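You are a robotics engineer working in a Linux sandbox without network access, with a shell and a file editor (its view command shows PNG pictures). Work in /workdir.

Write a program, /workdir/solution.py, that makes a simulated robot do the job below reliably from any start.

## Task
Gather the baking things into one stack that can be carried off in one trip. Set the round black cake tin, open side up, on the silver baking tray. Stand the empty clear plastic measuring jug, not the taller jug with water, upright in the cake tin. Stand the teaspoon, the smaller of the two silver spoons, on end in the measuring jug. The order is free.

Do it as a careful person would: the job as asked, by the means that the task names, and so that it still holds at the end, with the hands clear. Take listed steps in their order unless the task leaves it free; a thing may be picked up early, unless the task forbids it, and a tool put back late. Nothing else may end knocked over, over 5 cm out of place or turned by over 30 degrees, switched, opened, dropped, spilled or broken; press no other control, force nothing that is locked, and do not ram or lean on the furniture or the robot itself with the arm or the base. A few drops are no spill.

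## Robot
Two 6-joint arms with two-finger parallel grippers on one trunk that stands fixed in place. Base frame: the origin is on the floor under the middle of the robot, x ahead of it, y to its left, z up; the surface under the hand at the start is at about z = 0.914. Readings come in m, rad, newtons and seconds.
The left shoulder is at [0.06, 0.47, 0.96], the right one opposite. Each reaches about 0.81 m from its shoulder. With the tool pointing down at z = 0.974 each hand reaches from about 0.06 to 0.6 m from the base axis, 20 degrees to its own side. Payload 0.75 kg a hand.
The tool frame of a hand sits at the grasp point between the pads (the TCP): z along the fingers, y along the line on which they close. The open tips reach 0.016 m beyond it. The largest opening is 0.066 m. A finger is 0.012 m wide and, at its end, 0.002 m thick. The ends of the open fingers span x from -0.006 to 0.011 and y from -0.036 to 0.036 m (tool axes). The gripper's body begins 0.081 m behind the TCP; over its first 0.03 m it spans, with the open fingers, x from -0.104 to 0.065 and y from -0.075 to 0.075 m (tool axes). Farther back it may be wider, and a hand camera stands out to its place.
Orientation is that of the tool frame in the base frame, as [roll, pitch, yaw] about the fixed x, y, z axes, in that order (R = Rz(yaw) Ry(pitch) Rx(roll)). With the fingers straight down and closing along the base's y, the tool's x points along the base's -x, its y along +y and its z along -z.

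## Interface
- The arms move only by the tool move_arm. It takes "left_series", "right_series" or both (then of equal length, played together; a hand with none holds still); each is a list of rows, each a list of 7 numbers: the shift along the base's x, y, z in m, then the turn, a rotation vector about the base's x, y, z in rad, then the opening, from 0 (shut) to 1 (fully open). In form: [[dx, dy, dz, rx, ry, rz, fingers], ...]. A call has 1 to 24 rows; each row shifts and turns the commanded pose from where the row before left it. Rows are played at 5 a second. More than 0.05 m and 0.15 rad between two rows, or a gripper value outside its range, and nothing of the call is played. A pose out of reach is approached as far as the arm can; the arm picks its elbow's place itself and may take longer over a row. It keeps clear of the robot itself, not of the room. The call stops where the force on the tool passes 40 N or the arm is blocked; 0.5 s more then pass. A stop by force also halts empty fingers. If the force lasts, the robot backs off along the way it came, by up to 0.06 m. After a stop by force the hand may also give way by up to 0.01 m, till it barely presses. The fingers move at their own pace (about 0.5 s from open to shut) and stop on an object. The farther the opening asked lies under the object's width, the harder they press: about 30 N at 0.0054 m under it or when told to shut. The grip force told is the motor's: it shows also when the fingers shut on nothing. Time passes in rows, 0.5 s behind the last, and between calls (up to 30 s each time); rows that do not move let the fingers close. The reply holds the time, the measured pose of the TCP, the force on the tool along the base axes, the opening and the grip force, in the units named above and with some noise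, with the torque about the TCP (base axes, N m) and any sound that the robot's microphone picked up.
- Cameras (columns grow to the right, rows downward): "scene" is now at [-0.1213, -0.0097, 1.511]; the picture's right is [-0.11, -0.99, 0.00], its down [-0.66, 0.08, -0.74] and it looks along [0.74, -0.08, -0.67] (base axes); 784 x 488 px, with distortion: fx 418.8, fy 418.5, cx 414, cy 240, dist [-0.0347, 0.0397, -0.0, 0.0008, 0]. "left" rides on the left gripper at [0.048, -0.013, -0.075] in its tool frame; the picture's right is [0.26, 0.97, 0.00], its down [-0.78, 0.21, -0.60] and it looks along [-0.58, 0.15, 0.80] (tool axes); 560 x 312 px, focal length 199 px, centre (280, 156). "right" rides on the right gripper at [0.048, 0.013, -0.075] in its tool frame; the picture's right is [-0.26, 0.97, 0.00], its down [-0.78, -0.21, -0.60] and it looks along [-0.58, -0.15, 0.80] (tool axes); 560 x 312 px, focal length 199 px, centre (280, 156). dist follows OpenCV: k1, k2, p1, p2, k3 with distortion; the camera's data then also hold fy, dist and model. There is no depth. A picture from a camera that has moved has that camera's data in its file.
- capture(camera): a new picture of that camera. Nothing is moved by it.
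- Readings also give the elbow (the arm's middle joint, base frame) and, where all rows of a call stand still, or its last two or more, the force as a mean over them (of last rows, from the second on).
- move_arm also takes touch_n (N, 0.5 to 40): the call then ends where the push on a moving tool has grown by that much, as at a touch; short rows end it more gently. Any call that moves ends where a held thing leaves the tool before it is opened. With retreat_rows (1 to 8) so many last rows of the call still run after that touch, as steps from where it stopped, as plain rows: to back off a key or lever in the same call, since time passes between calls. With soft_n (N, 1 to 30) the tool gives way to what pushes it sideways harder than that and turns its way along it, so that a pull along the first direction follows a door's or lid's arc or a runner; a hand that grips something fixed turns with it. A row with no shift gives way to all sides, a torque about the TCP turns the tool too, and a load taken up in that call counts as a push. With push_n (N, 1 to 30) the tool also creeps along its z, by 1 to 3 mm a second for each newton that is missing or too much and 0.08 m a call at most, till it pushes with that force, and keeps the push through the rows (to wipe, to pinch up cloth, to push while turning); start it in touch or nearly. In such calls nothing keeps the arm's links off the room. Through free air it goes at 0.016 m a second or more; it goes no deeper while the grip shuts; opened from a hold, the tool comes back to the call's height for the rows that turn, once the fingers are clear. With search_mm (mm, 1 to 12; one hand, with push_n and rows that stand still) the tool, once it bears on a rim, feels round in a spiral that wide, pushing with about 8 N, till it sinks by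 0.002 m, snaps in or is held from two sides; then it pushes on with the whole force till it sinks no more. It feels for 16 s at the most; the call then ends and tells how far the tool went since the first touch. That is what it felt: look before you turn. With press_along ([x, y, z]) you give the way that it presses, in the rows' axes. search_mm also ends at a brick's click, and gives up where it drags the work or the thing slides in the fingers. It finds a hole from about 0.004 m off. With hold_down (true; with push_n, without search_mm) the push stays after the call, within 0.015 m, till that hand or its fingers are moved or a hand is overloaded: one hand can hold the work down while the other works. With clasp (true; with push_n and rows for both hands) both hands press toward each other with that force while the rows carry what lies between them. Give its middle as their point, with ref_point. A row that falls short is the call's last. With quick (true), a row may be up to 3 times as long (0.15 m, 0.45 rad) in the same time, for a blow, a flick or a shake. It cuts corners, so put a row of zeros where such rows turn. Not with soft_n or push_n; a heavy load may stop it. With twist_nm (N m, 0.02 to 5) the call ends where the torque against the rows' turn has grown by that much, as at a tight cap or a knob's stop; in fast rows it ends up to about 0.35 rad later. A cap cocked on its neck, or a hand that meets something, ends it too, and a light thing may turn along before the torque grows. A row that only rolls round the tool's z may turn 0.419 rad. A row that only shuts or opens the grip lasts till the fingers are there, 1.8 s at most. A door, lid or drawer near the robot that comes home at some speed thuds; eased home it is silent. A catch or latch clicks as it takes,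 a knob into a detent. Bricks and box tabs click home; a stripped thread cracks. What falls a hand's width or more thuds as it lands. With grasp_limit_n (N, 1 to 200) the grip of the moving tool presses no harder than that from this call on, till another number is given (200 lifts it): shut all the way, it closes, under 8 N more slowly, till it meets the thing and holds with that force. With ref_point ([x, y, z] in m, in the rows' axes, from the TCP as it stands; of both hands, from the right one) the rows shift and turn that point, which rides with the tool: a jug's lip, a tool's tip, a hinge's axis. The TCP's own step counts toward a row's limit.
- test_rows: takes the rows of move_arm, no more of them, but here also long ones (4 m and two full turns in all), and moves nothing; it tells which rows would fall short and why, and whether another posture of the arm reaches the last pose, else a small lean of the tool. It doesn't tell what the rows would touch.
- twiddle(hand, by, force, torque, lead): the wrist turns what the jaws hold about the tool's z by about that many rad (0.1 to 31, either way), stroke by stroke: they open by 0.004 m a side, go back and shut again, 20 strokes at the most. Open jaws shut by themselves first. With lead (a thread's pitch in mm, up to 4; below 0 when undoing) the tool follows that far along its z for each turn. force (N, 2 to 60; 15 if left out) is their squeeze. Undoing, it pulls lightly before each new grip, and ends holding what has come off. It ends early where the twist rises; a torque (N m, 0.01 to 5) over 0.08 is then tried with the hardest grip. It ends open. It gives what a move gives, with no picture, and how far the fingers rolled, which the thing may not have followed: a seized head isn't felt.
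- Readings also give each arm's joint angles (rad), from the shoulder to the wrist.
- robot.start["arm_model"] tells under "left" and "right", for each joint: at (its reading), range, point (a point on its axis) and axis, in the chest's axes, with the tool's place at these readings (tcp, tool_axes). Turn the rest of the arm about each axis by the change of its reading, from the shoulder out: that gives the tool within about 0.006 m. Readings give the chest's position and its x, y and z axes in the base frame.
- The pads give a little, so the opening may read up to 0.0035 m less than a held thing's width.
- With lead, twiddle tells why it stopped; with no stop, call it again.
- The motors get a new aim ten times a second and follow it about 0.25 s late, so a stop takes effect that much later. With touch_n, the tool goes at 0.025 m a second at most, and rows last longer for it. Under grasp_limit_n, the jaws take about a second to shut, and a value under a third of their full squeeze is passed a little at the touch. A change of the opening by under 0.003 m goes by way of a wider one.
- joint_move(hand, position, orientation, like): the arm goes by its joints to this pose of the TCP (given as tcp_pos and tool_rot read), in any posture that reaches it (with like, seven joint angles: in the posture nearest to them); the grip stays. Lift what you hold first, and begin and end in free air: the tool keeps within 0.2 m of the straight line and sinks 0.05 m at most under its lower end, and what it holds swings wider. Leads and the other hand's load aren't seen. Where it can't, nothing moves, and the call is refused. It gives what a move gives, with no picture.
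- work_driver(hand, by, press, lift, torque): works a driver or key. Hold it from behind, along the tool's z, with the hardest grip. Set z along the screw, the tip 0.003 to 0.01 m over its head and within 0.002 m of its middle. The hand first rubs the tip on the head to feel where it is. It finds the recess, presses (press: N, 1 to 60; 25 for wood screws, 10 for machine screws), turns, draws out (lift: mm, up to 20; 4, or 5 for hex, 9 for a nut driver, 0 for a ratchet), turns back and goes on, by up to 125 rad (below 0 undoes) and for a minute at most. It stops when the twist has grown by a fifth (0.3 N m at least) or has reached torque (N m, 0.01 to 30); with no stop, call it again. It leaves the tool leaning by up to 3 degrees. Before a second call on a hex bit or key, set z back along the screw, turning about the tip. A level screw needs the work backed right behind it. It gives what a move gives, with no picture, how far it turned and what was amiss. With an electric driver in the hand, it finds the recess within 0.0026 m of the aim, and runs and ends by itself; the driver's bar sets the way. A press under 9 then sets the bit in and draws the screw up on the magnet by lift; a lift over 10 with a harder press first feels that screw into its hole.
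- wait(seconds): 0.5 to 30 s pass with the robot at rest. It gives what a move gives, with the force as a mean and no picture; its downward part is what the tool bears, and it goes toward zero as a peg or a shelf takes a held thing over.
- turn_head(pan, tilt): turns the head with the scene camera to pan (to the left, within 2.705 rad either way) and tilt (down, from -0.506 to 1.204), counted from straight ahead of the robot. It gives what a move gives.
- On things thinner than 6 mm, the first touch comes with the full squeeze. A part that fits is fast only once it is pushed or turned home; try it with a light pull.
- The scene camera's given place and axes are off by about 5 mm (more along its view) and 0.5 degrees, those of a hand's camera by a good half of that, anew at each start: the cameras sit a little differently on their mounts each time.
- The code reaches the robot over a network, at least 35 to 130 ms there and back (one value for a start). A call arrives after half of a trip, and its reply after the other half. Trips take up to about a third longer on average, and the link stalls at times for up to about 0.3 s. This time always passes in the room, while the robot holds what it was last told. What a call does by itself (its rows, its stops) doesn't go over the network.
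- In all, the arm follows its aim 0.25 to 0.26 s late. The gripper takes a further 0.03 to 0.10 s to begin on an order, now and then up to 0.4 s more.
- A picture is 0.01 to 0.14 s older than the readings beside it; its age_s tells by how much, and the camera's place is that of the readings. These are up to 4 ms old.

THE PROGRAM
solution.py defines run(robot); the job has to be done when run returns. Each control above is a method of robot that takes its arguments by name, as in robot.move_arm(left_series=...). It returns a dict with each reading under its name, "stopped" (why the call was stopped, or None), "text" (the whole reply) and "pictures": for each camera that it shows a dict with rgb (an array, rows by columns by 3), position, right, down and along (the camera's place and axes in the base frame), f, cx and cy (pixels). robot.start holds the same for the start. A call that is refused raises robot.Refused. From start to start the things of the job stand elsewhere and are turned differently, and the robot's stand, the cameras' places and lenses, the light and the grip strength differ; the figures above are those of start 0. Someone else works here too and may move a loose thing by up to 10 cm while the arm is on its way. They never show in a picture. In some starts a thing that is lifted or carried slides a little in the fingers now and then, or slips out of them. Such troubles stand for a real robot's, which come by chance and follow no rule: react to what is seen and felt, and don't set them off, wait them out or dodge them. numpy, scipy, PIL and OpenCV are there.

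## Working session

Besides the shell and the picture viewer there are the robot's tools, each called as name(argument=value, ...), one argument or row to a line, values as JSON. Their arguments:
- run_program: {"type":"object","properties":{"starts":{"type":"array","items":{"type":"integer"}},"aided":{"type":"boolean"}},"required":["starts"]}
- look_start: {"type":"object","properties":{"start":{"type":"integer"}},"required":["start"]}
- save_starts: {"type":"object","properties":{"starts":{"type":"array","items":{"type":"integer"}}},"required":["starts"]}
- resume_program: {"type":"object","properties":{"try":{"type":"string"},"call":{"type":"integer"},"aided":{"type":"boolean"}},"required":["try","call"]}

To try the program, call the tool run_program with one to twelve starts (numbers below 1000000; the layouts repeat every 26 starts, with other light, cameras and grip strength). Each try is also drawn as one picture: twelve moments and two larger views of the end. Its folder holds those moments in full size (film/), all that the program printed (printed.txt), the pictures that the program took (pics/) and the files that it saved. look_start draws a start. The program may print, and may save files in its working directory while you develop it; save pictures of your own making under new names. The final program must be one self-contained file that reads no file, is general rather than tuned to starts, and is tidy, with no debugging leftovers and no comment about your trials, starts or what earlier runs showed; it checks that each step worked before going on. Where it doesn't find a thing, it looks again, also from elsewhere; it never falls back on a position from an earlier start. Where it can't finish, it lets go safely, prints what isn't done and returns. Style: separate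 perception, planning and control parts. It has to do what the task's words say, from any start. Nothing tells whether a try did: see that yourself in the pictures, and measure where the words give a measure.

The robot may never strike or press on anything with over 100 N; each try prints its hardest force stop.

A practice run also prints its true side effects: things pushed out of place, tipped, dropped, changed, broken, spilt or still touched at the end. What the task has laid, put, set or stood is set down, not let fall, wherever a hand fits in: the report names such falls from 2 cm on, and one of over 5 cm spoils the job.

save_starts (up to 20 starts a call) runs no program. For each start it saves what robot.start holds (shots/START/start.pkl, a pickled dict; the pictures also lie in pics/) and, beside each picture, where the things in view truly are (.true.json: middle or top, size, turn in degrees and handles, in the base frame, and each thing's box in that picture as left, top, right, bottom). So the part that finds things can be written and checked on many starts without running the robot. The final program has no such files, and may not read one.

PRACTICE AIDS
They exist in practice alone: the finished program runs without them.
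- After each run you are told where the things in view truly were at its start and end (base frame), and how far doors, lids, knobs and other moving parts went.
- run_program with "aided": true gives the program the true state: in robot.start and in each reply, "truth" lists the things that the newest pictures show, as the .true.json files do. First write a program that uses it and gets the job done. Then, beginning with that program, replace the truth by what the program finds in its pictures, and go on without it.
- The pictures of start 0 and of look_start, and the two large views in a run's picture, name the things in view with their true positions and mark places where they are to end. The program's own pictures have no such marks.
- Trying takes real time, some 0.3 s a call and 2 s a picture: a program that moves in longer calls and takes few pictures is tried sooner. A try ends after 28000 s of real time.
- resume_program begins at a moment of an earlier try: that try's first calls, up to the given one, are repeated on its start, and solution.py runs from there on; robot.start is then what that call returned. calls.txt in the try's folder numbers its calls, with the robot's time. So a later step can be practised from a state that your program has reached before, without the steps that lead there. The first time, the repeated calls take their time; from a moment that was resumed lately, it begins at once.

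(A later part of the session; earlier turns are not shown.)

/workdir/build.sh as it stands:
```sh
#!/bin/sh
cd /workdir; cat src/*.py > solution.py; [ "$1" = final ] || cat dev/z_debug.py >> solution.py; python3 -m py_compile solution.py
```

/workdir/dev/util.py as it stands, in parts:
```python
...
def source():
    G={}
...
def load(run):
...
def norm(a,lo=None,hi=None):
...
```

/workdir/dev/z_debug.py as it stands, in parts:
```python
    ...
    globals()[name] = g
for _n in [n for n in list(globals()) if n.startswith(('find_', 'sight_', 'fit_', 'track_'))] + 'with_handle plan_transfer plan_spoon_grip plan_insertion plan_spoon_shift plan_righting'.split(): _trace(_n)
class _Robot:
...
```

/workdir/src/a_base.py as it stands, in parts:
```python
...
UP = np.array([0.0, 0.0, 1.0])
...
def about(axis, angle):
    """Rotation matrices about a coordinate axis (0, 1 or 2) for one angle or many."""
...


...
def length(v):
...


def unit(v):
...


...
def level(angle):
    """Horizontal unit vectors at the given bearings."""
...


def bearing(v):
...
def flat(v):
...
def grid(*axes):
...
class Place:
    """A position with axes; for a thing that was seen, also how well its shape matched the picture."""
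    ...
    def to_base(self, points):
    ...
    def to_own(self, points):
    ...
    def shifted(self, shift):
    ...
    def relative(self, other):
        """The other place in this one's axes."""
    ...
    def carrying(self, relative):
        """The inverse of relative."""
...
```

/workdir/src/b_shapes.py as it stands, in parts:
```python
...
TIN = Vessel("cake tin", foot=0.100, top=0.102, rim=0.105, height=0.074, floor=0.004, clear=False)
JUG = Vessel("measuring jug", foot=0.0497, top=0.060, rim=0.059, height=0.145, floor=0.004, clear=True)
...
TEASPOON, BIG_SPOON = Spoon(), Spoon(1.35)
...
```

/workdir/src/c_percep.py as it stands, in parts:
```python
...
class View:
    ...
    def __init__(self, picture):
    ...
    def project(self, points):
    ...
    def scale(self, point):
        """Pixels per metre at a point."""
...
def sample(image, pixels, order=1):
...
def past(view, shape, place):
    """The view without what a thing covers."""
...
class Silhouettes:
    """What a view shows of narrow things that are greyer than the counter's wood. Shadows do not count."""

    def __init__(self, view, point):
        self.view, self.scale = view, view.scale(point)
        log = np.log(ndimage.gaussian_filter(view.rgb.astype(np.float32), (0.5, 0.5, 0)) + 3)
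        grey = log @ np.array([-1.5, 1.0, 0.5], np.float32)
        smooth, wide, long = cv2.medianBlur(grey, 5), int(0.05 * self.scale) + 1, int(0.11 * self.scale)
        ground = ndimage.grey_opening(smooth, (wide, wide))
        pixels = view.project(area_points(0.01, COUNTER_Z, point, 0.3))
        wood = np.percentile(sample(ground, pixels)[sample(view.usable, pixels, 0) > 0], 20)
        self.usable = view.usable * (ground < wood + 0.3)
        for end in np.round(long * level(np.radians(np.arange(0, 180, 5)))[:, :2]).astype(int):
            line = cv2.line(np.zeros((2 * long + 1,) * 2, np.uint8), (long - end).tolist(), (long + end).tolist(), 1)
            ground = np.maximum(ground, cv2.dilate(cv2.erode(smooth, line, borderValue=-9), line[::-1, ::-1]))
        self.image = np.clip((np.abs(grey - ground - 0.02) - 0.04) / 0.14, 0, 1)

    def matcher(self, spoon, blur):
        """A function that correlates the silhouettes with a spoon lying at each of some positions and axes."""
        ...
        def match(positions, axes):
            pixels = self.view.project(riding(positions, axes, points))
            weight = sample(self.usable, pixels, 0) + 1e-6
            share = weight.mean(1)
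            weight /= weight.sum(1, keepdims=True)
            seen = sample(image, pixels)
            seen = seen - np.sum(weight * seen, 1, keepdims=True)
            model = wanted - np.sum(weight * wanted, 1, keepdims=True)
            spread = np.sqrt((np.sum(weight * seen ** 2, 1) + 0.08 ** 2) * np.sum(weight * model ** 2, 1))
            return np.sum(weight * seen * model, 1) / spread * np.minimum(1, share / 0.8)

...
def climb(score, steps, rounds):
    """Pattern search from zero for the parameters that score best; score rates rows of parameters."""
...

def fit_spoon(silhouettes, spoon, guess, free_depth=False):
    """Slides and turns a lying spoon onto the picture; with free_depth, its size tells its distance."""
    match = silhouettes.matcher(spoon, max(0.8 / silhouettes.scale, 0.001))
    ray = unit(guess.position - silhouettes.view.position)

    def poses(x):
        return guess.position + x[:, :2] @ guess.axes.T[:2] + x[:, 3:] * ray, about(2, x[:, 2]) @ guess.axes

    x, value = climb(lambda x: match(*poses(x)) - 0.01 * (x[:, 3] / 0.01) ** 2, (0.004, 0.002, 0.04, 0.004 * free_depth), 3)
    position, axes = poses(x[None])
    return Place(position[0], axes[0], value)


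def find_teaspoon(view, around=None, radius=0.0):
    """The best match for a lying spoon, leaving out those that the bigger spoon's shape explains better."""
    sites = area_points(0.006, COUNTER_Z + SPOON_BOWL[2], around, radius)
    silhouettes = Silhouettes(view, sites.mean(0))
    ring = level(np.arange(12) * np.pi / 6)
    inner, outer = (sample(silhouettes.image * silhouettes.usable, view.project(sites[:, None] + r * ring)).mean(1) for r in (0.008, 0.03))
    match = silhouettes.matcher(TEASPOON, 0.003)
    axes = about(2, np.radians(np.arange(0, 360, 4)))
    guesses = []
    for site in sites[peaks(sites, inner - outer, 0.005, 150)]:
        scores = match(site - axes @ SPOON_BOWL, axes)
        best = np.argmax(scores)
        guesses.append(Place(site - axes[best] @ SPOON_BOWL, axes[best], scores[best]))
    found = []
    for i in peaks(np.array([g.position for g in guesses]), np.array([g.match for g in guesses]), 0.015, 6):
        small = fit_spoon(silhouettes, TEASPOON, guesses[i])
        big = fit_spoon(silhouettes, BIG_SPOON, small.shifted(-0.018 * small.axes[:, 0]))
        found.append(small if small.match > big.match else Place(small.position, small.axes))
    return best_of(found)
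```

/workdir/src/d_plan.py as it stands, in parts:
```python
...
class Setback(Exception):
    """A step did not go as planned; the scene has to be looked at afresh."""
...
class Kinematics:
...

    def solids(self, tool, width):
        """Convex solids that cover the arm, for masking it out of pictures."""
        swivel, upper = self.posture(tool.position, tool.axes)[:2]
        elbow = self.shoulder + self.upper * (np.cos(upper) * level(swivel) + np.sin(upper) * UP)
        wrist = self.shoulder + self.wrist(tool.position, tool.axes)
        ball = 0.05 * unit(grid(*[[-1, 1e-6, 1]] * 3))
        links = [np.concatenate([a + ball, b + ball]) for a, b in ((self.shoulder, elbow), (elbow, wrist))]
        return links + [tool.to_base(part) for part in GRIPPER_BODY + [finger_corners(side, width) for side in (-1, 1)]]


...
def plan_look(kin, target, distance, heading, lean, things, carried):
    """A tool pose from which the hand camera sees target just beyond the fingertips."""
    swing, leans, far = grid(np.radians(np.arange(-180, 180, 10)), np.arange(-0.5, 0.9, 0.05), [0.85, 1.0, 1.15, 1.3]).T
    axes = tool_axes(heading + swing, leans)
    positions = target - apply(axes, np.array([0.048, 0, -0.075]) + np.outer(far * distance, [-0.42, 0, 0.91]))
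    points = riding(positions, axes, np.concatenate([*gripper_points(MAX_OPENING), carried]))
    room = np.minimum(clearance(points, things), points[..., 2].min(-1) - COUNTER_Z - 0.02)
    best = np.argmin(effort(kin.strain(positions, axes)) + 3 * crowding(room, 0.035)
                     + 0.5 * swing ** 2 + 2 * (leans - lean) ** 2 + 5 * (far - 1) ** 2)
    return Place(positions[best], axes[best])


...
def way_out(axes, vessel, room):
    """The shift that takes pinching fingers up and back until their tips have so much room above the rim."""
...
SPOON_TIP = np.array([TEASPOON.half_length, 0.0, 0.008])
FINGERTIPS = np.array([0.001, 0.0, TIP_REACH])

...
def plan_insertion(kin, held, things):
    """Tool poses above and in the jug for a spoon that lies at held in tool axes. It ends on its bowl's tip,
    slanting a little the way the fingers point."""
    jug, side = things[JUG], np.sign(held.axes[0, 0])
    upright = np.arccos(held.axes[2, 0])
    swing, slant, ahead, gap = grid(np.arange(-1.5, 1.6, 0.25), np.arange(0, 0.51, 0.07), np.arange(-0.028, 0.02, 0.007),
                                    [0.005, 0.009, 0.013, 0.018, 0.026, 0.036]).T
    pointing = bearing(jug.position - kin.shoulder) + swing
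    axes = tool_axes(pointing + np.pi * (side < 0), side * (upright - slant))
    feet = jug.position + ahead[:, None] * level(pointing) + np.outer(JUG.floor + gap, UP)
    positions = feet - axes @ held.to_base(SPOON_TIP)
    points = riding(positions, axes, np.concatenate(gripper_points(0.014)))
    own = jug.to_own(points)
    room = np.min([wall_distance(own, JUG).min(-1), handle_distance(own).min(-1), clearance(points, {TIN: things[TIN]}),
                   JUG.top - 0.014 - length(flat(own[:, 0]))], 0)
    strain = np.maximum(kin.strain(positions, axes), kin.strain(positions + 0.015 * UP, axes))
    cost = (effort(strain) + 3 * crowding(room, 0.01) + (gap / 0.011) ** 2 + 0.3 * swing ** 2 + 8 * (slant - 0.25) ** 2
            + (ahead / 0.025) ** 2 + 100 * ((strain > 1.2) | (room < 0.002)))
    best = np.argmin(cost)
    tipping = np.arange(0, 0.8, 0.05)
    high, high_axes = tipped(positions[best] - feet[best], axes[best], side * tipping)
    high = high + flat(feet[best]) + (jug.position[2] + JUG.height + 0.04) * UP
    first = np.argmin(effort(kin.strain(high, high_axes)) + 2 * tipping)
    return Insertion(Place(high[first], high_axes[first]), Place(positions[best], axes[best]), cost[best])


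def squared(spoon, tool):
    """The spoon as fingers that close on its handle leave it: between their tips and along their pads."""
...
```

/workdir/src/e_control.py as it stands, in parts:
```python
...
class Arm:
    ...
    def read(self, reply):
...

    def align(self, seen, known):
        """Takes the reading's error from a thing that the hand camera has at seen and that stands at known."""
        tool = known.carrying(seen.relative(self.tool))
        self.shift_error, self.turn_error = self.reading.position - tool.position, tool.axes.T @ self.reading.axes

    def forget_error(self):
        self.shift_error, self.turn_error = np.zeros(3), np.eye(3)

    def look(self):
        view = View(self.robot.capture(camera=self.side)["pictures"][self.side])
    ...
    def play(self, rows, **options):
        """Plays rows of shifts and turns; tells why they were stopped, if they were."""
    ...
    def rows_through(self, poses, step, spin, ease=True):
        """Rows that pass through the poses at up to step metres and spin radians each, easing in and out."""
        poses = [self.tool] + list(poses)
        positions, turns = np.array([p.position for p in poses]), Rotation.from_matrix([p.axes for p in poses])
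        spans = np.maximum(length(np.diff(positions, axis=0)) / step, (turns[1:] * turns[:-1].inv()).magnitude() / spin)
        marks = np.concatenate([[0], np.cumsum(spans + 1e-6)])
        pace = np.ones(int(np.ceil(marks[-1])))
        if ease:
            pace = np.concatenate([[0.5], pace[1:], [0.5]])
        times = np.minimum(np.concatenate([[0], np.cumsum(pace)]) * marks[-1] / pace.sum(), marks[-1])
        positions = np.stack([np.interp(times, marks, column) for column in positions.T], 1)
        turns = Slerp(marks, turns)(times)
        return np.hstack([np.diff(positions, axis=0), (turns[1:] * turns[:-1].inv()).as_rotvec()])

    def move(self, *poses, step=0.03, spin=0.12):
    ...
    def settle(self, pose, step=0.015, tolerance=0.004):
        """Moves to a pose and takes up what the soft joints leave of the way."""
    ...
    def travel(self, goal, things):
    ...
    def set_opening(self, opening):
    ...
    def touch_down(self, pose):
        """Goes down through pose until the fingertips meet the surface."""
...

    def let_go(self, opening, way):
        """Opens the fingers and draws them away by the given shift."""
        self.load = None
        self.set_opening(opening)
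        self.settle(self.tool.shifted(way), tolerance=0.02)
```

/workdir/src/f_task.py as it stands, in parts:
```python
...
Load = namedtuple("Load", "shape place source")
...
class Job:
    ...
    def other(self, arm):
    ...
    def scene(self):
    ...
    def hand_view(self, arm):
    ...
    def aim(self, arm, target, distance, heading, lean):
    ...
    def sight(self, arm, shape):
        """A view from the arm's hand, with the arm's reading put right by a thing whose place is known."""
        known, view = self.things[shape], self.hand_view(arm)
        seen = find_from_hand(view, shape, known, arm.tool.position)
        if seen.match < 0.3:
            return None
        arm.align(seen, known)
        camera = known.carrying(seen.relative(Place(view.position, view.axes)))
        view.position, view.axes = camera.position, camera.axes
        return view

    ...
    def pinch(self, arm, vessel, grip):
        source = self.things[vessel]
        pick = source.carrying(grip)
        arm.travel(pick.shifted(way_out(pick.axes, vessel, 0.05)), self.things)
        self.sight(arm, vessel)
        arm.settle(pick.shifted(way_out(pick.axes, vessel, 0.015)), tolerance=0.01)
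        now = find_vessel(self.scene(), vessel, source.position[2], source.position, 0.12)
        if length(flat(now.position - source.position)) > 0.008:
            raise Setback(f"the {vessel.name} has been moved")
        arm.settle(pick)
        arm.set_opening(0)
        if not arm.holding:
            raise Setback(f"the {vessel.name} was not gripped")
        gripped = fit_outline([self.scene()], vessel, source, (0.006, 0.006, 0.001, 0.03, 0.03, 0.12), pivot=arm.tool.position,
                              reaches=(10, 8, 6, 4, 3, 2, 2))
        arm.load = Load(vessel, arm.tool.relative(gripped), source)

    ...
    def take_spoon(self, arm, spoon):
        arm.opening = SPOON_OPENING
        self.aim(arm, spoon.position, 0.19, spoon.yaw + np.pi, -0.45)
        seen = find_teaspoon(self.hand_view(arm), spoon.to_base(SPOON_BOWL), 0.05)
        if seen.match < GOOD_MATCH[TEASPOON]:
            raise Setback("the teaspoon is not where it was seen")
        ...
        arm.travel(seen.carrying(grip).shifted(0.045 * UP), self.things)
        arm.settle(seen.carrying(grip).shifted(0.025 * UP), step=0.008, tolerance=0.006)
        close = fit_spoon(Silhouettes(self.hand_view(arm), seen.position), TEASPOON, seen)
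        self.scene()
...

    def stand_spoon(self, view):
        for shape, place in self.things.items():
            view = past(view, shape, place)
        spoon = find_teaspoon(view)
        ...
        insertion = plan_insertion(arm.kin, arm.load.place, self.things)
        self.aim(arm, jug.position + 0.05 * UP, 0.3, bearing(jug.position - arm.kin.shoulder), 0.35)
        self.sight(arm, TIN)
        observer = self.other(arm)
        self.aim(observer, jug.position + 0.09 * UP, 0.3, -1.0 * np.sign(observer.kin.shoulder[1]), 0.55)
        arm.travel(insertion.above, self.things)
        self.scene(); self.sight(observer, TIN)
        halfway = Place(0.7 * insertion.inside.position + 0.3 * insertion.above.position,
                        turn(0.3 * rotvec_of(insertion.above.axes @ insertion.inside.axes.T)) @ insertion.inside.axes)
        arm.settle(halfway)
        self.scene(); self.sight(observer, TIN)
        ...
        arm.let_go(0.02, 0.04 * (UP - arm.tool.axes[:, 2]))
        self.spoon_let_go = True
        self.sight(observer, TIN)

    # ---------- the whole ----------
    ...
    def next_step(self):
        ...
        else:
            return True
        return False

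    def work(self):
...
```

View /workdir/dev/v.png

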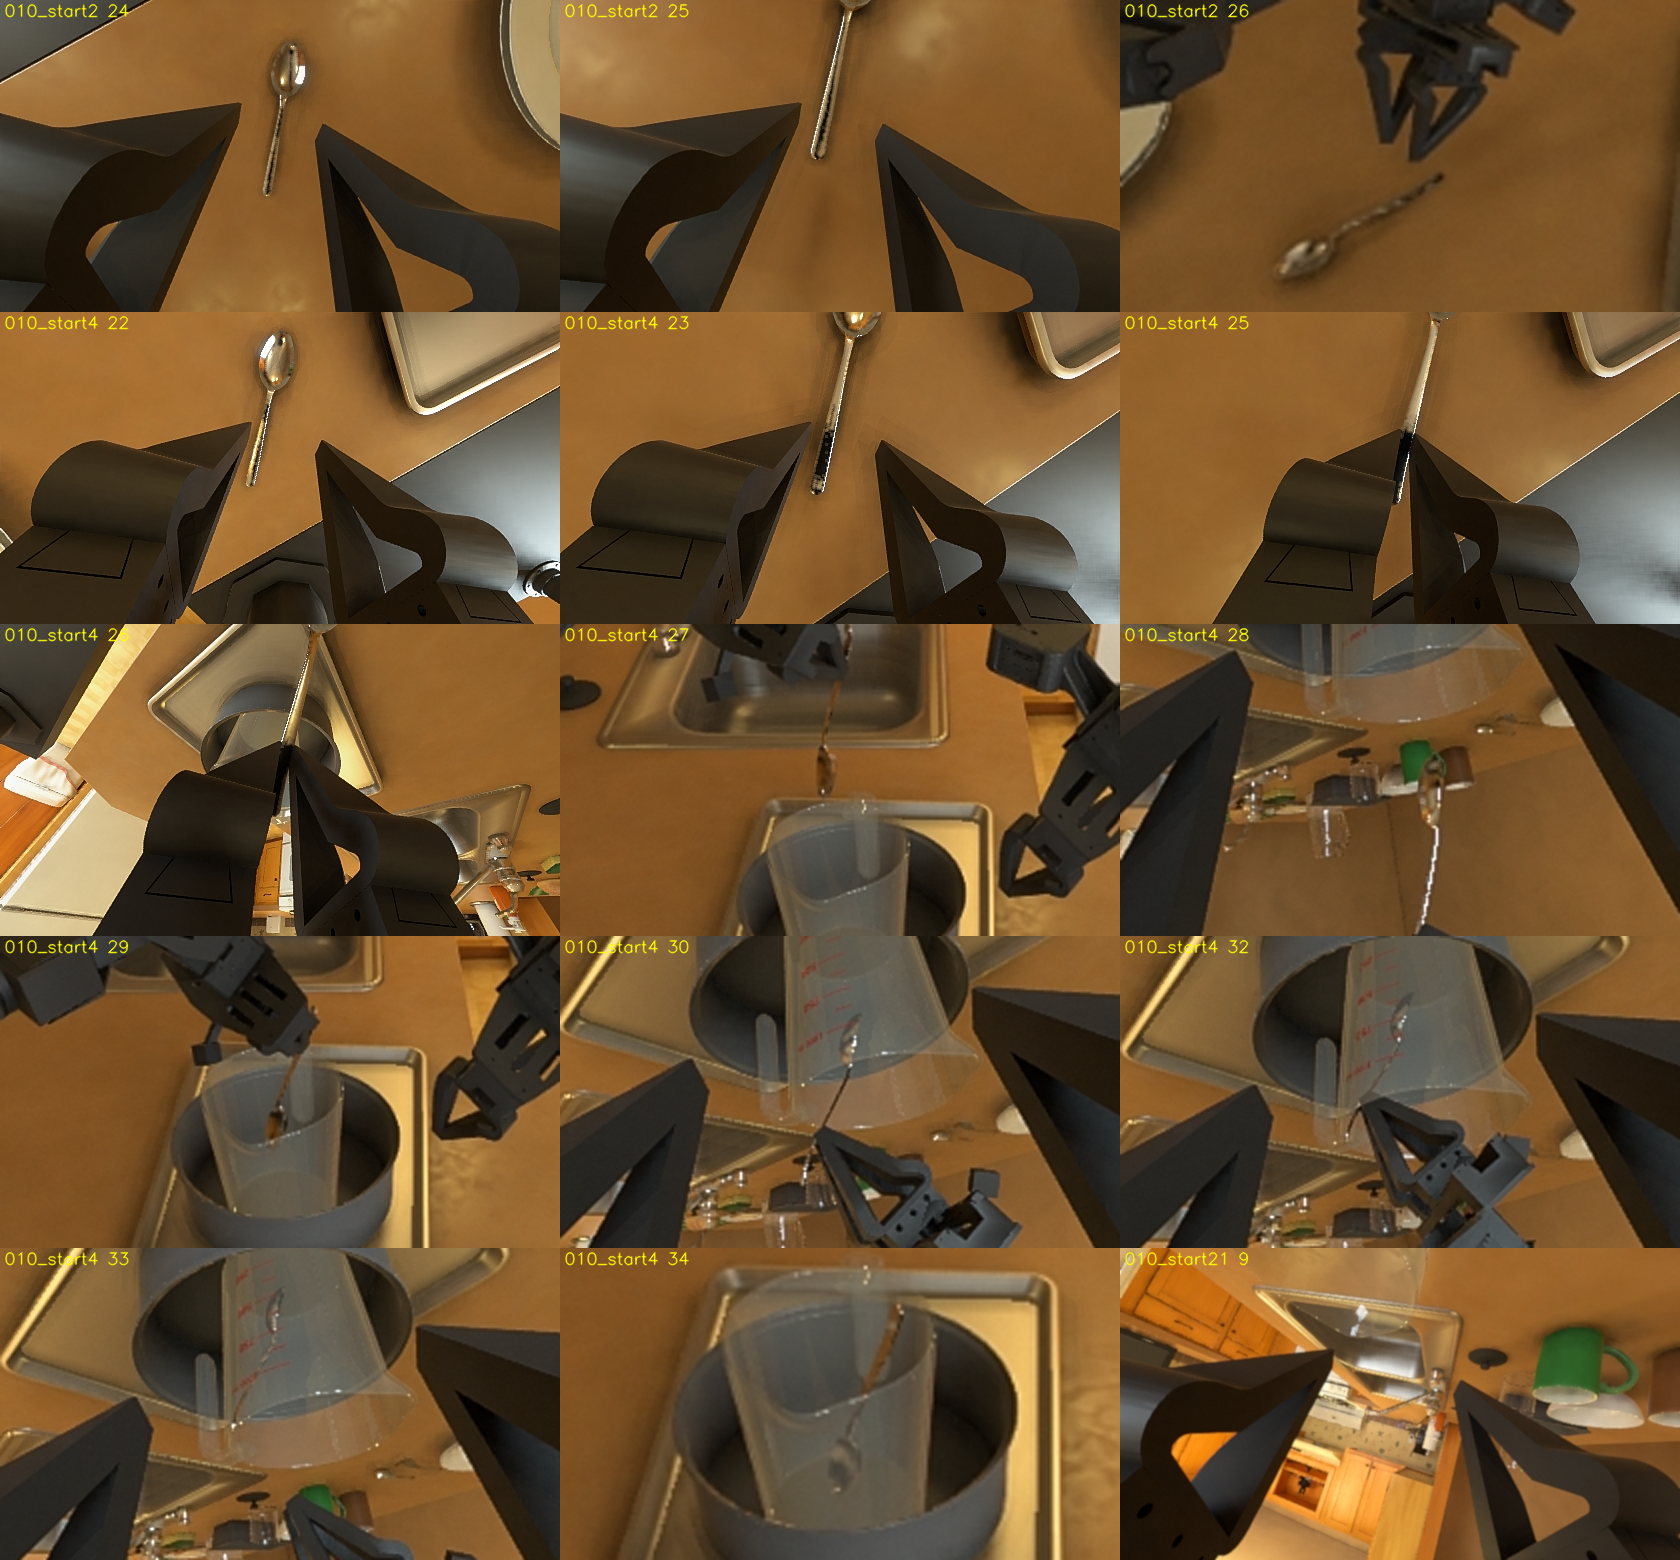

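```bash
cd /workdir && python3 - <<'E'
p='src/c_percep.py';s=open(p).read()
s=s.replace("    def __init__(self, view, point):\n        self.view, self.scale = view, view.scale(point)","    def __init__(self, view, point, least_share=0.8):\n        self.view, self.scale, self.least_share = view, view.scale(point), least_share")
s=s.replace("np.minimum(1, share / 0.8)","np.minimum(1, share / self.least_share)")
a=s.index('def fit_spoon('); b=s.index('def find_teaspoon(')
s=s[:a]+'''def slid(spoon, x):
    """Positions and axes of a lying spoon after rows of shifts along and across it and turns."""
    return spoon.position + x[:, :2] @ spoon.axes.T[:2], about(2, x[:, 2]) @ spoon.axes


def fit_spoon(silhouettes, spoon, guess):
    """Slides and turns a lying spoon onto the picture."""
    match = silhouettes.matcher(spoon, max(0.8 / silhouettes.scale, 0.001))
    x, value = climb(lambda x: match(*slid(guess, x)), (0.004, 0.002, 0.04), 3)
    (position,), (axes,) = slid(guess, x[None])
    return Place(position, axes, value)


'''+s[b:]+'''

def find_teaspoon_handle(view, expected):
    """The teaspoon in a close view, which shows its handle and little of its bowl."""
    silhouettes = Silhouettes(view, expected.position, least_share=0.35)
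    steps = np.linspace(-0.018, 0.018, 13)
    positions, axes = slid(expected, grid(steps, steps, [-0.08, 0, 0.08]))
    best = np.argmax(silhouettes.matcher(TEASPOON, 0.003)(positions, axes))
    return fit_spoon(silhouettes, TEASPOON, Place(positions[best], axes[best]))


def spoon_evidence(before, after, jug):
    """The largest share of a line from the jug's floor to its wall along which two views from one place differ."""
    old, new = (ndimage.gaussian_filter(view.log - np.median(view.log, (0, 1)), (0.6, 0.6, 0)) for view in (before, after))
    beyond = np.maximum(new - ndimage.maximum_filter(old, (3, 3, 1)), ndimage.minimum_filter(old, (3, 3, 1)) - new)
    changed = ndimage.maximum_filter(beyond.max(-1) > 0.06, 3)
    x, y, heading, slant = grid(*[np.linspace(-0.04, 0.04, 9)] * 2, np.radians(np.arange(0, 360, 15)), np.arange(0.1, 0.9, 0.07)).T
    feet = np.stack([x, y, np.full_like(x, JUG.floor)], -1)
    along = np.sin(slant)[:, None] * level(heading) + np.outer(np.cos(slant), UP)
    lines = feet[:, None] + np.linspace(0, 2 * TEASPOON.half_length, 40)[:, None] * along[:, None]
    lines = lines[np.abs(length(flat(lines[:, -1])) - JUG.top + 0.008) < 0.01]
    return sample(changed.astype(np.uint8), after.project(jug.to_base(lines)), 0).mean(1).max()
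'''
open(p,'w').write(s)

p='src/d_plan.py';s=open(p).read()
s=s.replace('''    def solids(self, tool, width):''','''    def within_reach(self, position, axes):
        """The positions, drawn in toward the shoulder where the elbow would be straight."""
        wrist = self.wrist(position, axes)
        farthest = np.sqrt(np.maximum((self.upper + self.fore - 0.009) ** 2 - wrist[..., 2] ** 2, 0))
        return position - unit(flat(wrist)) * np.maximum(length(flat(wrist)) - farthest, 0)[..., None]

    def solids(self, tool, width):''')
s=s.replace('''    """A tool pose from which the hand camera sees target just beyond the fingertips."""
''','''    """A tool pose from which the hand camera sees target between the fingertips, or past them if they are shut."""
    sight = np.array([-0.18, 0, 0.98] if len(carried) else [-0.36, 0, 0.93])
''').replace("np.outer(far * distance, [-0.42, 0, 0.91])","np.outer(far * distance, sight)")
s=s.replace('''                   JUG.top - 0.014 - length(flat(own[:, 0]))], 0)''','''                   JUG.top - 0.009 - length(flat(jug.to_own(positions + axes @ held.to_base(SPOON_END))))], 0)''')
s=s.replace("FINGERTIPS =","SPOON_END = np.array([-TEASPOON.half_length, 0.0, 0.003])\nFINGERTIPS =")
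open(p,'w').write(s)

p='src/e_control.py';s=open(p).read()
s=s.replace('''        turns = Slerp(marks, turns)(times)
''','''        turns = Slerp(marks, turns)(times)
        positions[1:] = self.kin.within_reach(positions[1:] + self.shift_error, turns[1:].as_matrix() @ self.turn_error) - self.shift_error
''')
a=s.index('    def let_go(')
s=s[:a]+'''    def shut_on_surface(self):
        """Shuts the fingers with their tips kept lightly on the surface, so that they catch a flat thing."""
        self.opening = 0.02
        self.play([[0, 0, -0.003, 0, 0, 0]] * 2)
        self.set_opening(0)

    def rise(self, way, step=0.015):
        """Shifts the tool by way, and again if the soft joints leave it much too low."""
        goal = self.tool.shifted(way)
        for _ in range(3):
            self.move(goal, step=step)
            if self.tool.position[2] > goal.position[2] - 0.018:
                return

    def let_go(self, opening, way):
        """Opens the fingers and draws them away."""
        self.load = None
        self.set_opening(opening)
        self.rise(way)
'''
s=s.replace('''    def align(self, seen, known):
        """Takes the reading's error from a thing that the hand camera has at seen and that stands at known."""
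        tool = known.carrying(seen.relative(self.tool))
        self.shift_error, self.turn_error = self.reading.position - tool.position, tool.axes.T @ self.reading.axes
''','''    def align(self, seen, known):
        """Takes the reading's error from a thing that the hand camera has at seen and that stands at known;
        tells whether that error is small enough to be believed."""
        tool = known.carrying(seen.relative(self.tool))
        if length(self.reading.position - tool.position) > 0.035:
            return False
        self.shift_error, self.turn_error = self.reading.position - tool.position, tool.axes.T @ self.reading.axes
        return True
''')
open(p,'w').write(s)

p='src/f_task.py';s=open(p).read()
s=s.replace('''        if seen.match < 0.3:
            return None
        arm.align(seen, known)
''','''        if seen.match < 0.5 or not arm.align(seen, known):
            return None
''')
s=s.replace('''        arm.travel(pick.shifted(way_out(pick.axes, vessel, 0.05)), self.things)
        self.sight(arm, vessel)
        arm.settle(pick.shifted(way_out(pick.axes, vessel, 0.015)), tolerance=0.01)
''','''        self.aim(arm, source.position + 0.5 * vessel.height * UP, 0.27, bearing(-pick.axes[:, 0]), 0.25)
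        self.sight(arm, vessel)
        arm.travel(pick.shifted(way_out(pick.axes, vessel, 0.035)), self.things)
''')
a=s.index('        arm.settle(seen.carrying(grip).shifted(0.025'); b=s.index('    def stand_spoon')
s=s[:a]+'''        arm.settle(seen.carrying(grip).shifted(0.032 * UP), step=0.008, tolerance=0.006)
        seen = find_teaspoon_handle(self.hand_view(arm), seen)
        if seen.match < 0.6:
            raise Setback("the teaspoon is not under the fingers")
        arm.settle(seen.carrying(grip).shifted(0.016 * UP), step=0.006)
        arm.touch_down(seen.carrying(grip))
        arm.shut_on_surface()
        if not arm.holding:
            raise Setback("the teaspoon was not gripped")
        spoon = squared(seen, arm.tool)
        arm.load = Load(TEASPOON, arm.tool.relative(spoon), spoon)
        arm.rise(0.045 * UP, step=0.012)

'''+s[b:]
s=s.replace('''        for shape, place in self.things.items():
            view = past(view, shape, place)''','''        self.before = view
        for shape, place in self.things.items():
            view = past(view, shape, place)''')
s=s.replace("self.aim(arm, jug.position + 0.05 * UP, 0.3, bearing(jug.position - arm.kin.shoulder), 0.35)","self.aim(arm, self.things[TIN].position + 0.04 * UP, 0.34, bearing(jug.position - arm.kin.shoulder), 0.5)")
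s=s.replace('''        observer = self.other(arm)
        self.aim(observer, jug.position + 0.09 * UP, 0.3, -1.0 * np.sign(observer.kin.shoulder[1]), 0.55)
''','').replace("        self.scene(); self.sight(observer, TIN)\n","").replace("        self.spoon_let_go = True\n        self.sight(observer, TIN)\n","        self.spoon_let_go = True\n")
s=s.replace("arm.settle(halfway)","arm.settle(halfway, tolerance=0.008)")
s=s.replace('''        else:
            return True
        return False''','''        else:
            spoon_evidence(self.before, view, jug)
            return True
        return False''')
open(p,'w').write(s)
p='/workdir/dev/z_debug.py';s=open(p).read()
s=s.replace("'with_handle plan_transfer","'spoon_evidence with_handle plan_transfer")
open(p,'w').write(s)
E
cat > dev/rep.py <<'E'
"""compact report of runs: python3 -m dev.rep PREFIX"""
from dev.util import *
import re
from scipy.spatial.transform import Rotation
mm=lambda v:','.join(str(int(round(x*1000))) for x in np.atleast_1d(v))
for d in sorted(sum((glob.glob(f'runs/{p}*') for p in sys.argv[1:]),[]),key=lambda d:(d[:8],int(d.split('start')[1]))):
    E=pickle.load(open(d+'/ev.pkl','rb')); txt=open(d+'/out.txt').read(); o=[]
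    for i,e in enumerate(E):
        T=e['truth']; 
        if not T or i<2: continue
        P=E[i-1]['truth']; R=Rotation.from_euler('xyz',e['rot']).as_matrix(); h=-R[:2,0]/np.linalg.norm(R[:2,0]); H=np.array([h,[-h[1],h[0]]])
        near=lambda: min(('tin','jug'),key=lambda k:abs(np.linalg.norm(T[k][0][:2]-e['pos'][:2])-(.1 if k=='tin' else .06))+abs(e['pos'][2]-(.96 if k=='tin' else 1.04)))
        if 'pinch/set_opening' in e['tag']:
            k=near(); kk='jb' if k=='jug' else k; Q=E[i-3]['truth']
            o.append(f"{k} push {mm(H@(T[kk][0]-Q[kk][0])[:2])} t{T[k][2]} e {mm(H@e['err'][0][:2])},{mm(e['err'][0][2])} w{e['w']*1e3:.1f}")
        if 'set_down/let_go/set_opening' in e['tag']:
            k=near(); o.append(f"fall {mm(P[k][0][2]-T[k][0][2])} t{P[k][2]} F{E[i-1]['F'][2]:.0f}")
        if 'stand_spoon/let_go/set_opening' in e['tag']:
            F=E[-1]['truth']; j0=[x for x in E[:i] if 'take_spoon' in x['tag']][-1]['truth']
            o.append(f"spoon fall {mm(P['spoon'][0][2]-F['spoon'][0][2])} t{P['spoon'][2]}>{F['spoon'][2]} at {mm(H@(P['spoon'][0]-j0['jb'][0])[:2])} jug t{P['jug'][2]} moved {mm(np.linalg.norm(F['jb'][0]-j0['jb'][0]))}")
        if 'shut_on_surface/set_opening' in e['tag']: o.append(f"sp z{mm(e['pos'][2])} F{e['F'][2]:.0f} w{e['w']*1e3:.1f}")
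    print(d[5:],' | '.join(o))
    x=re.findall(r'SETBACK (.*)',txt)+re.findall(r'(spoon_evidence .*)',txt)+re.findall(r'(\w*Error.*)',txt)
    print('    hand',' '.join(re.findall(r'find_from_hand .* m0?(.\d+)>',txt)),'; held',' '.join(re.findall(r'find_held .* m0?(.\d+)>',txt)),';','; '.join(y[:70] for y in x))
E
./build.sh
```

```text
(no output)
```

run_program(
  starts=[2,21,12,22],
  aided=true,
)

```text
start 2: the program ran to its end; ended at 142 s after 84 calls; force stops 0; side effects: none; picture: runs/011_start2/film.png
truly, at the start (base frame, m): cake tin middle [0.413, -0.307, 0.951], turned -86.0 degrees; baking tray middle [0.477, 0.056, 0.923], turned 5.0 degrees; measuring jug middle [0.556, 0.367, 0.986], turned -75.0 degrees; teaspoon middle [0.377, 0.424, 0.921], turned 143.0 degrees; measuring jug top [0.552, 0.381, 0.918], turned -75.0 degrees
truly, at the end (base frame, m): cake tin middle [0.444, 0.055, 0.955], turned -88.0 degrees; baking tray middle [0.477, 0.056, 0.923], turned 5.0 degrees; measuring jug middle [0.44, 0.063, 0.994], turned -43.0 degrees; teaspoon middle [0.372, 0.418, 0.921], turned 130.0 degrees; measuring jug top [0.429, 0.073, 0.926], turned -43.0 degrees; dinner plate middle [0.43, 0.745, 0.933], turned -73.0 degrees; dinner plate middle [0.43, 0.745, 0.926], turned -90.0 degrees

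start 21: the program ran to its end; ended at 166 s after 88 calls; force stops 0; side effects: none; picture: runs/011_start21/film.png
truly, at the start (base frame, m): cake tin middle [0.505, -0.39, 0.951], turned 176.0 degrees; baking tray middle [0.5, -0.05, 0.923], turned 0.0 degrees; measuring jug middle [0.644, 0.255, 0.986], turned 167.0 degrees; teaspoon middle [0.436, 0.178, 0.921], turned 49.0 degrees; measuring jug top [0.658, 0.252, 0.918], turned 167.0 degrees; dinner plate middle [0.48, 0.595, 0.933], turned -73.0 degrees; dinner plate middle [0.48, 0.595, 0.926], turned -90.0 degrees
truly, at the end (base frame, m): cake tin middle [0.43, -0.041, 0.955], turned 174.0 degrees; baking tray middle [0.5, -0.05, 0.923], turned 0.0 degrees; measuring jug middle [0.434, -0.041, 0.994], turned 174.0 degrees; teaspoon middle [0.456, -0.079, 0.994], turned 122.0 degrees; measuring jug top [0.449, -0.042, 0.926], turned 174.0 degrees; dinner plate middle [0.48, 0.595, 0.933], turned -73.0 degrees; dinner plate middle [0.48, 0.595, 0.926], turned -90.0 degrees

start 12: the program ran to its end; ended at 279 s after 133 calls; force stops 0; side effects: none; picture: runs/011_start12/film.png
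truly, at the start (base frame, m): cake tin middle [0.511, -0.199, 0.951], turned 167.0 degrees; baking tray middle [0.485, 0.089, 0.923], turned 0.0 degrees; measuring jug middle [0.493, 0.441, 0.986], turned -174.0 degrees; teaspoon middle [0.332, 0.351, 0.921], turned 105.0 degrees; measuring jug top [0.508, 0.443, 0.918], turned -174.0 degrees
truly, at the end (base frame, m): cake tin middle [0.44, 0.089, 0.955], turned 155.0 degrees; baking tray middle [0.485, 0.089, 0.923], turned 0.0 degrees; measuring jug middle [0.45, 0.092, 0.994], turned -150.0 degrees; teaspoon middle [0.328, 0.362, 0.921], turned 108.0 degrees

start 22: the program ran to its end; ended at 179 s after 104 calls; force stops 0; side effects: none; picture: runs/011_start22/film.png
truly, at the start (base frame, m): cake tin middle [0.586, -0.373, 0.951], turned -12.0 degrees; baking tray middle [0.534, -0.072, 0.923], turned 176.0 degrees; measuring jug middle [0.698, 0.314, 0.986], turned -136.0 degrees; teaspoon middle [0.422, 0.361, 0.921], turned -168.0 degrees; measuring jug top [0.709, 0.324, 0.918], turned -136.0 degrees
truly, at the end (base frame, m): cake tin middle [0.467, -0.06, 0.955], turned -10.0 degrees; baking tray middle [0.534, -0.072, 0.923], turned 176.0 degrees; measuring jug middle [0.457, -0.042, 0.994], turned -144.0 degrees; teaspoon middle [0.478, -0.058, 0.991], turned 116.0 degrees; measuring jug top [0.469, -0.034, 0.926], turned -144.0 degrees; dinner plate middle [0.53, 0.645, 0.933], turned -73.0 degrees; dinner plate middle [0.53, 0.645, 0.926], turned -90.0 degrees
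```

```bash
cd /workdir && python3 -m dev.rep 011
```

```text
011_start2 tin push 13,-3 t1 e 1,4,0 w4.0 | fall 1 t0 F12 | jug push 0,5 t1 e -5,5,12 w4.3 | fall 2 t2 F3 | sp z924 F2 w0.0
    hand .92 .92 .74 .91 .90 .90 .89 .91 .91 ; held .97 .93 .96 .93 .88 .51 .57 .58 .65 .65 .61 ; the cake tin has been moved; the measuring jug or its place is out of reach; the measuring jug or its place is out of reach; the measuring jug or its place is out of reach; the teaspoon was not gripped; the measuring jug or its place is out of reach
011_start12 tin push 0,-5 t0 e 6,3,3 w4.6 | fall 4 t2 F3 | jug push 4,-6 t2 e 5,5,10 w4.9 | fall 1 t1 F7 | sp z926 F5 w0.0 | sp z926 F5 w0.0 | sp z926 F5 w0.0 | sp z926 F8 w0.2 | sp z926 F8 w0.3 | sp z938 F4 w0.0
    hand .92 .81 .88 .89 .88 .88 ; held .98 .94 .93 .93 .84 .69 .70 .75 .73 ; the teaspoon was not gripped; the teaspoon was not gripped; the teaspoon was not gripped; the teaspoon was not gripped; the teaspoon was not gripped; the teaspoon was not gripped
011_start21 tin push 14,-7 t0 e -1,-3,-1 w3.0 | fall 7 t4 F4 | jug push -2,-6 t1 e 3,-10,4 w9.8 | fall 1 t2 F9 | sp z934 F3 w0.0 | sp z930 F2 w8.2 | spoon fall 1 t86>79 at 27,-7 jug t0 moved 4
    hand .92 .72 .91 .89 .89 .70 ; held .97 .95 .92 .94 .77 .61 .68 .68 ; the teaspoon was not gripped; spoon_evidence  1.000
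011_start22 tin push -4,7 t0 e -6,8,-9 w3.2 | fall 0 t0 F9 | jug push -5,-1 t4 e -9,0,2 w8.1 | jug push -11,0 t3 e -8,-1,2 w8.6 | fall 1 t2 F-6 | sp z931 F2 w7.4 | spoon fall 14 t78>70 at 17,-5 jug t0 moved 6
    hand .88 .66 .91 .88 .91 .90 .90 .92 .78 ; held .96 .94 .92 .96 .94 .82 .43 .88 .48 .52 .53 .50 ; the left hand did not get where it was sent; spoon_evidence  1.000
```

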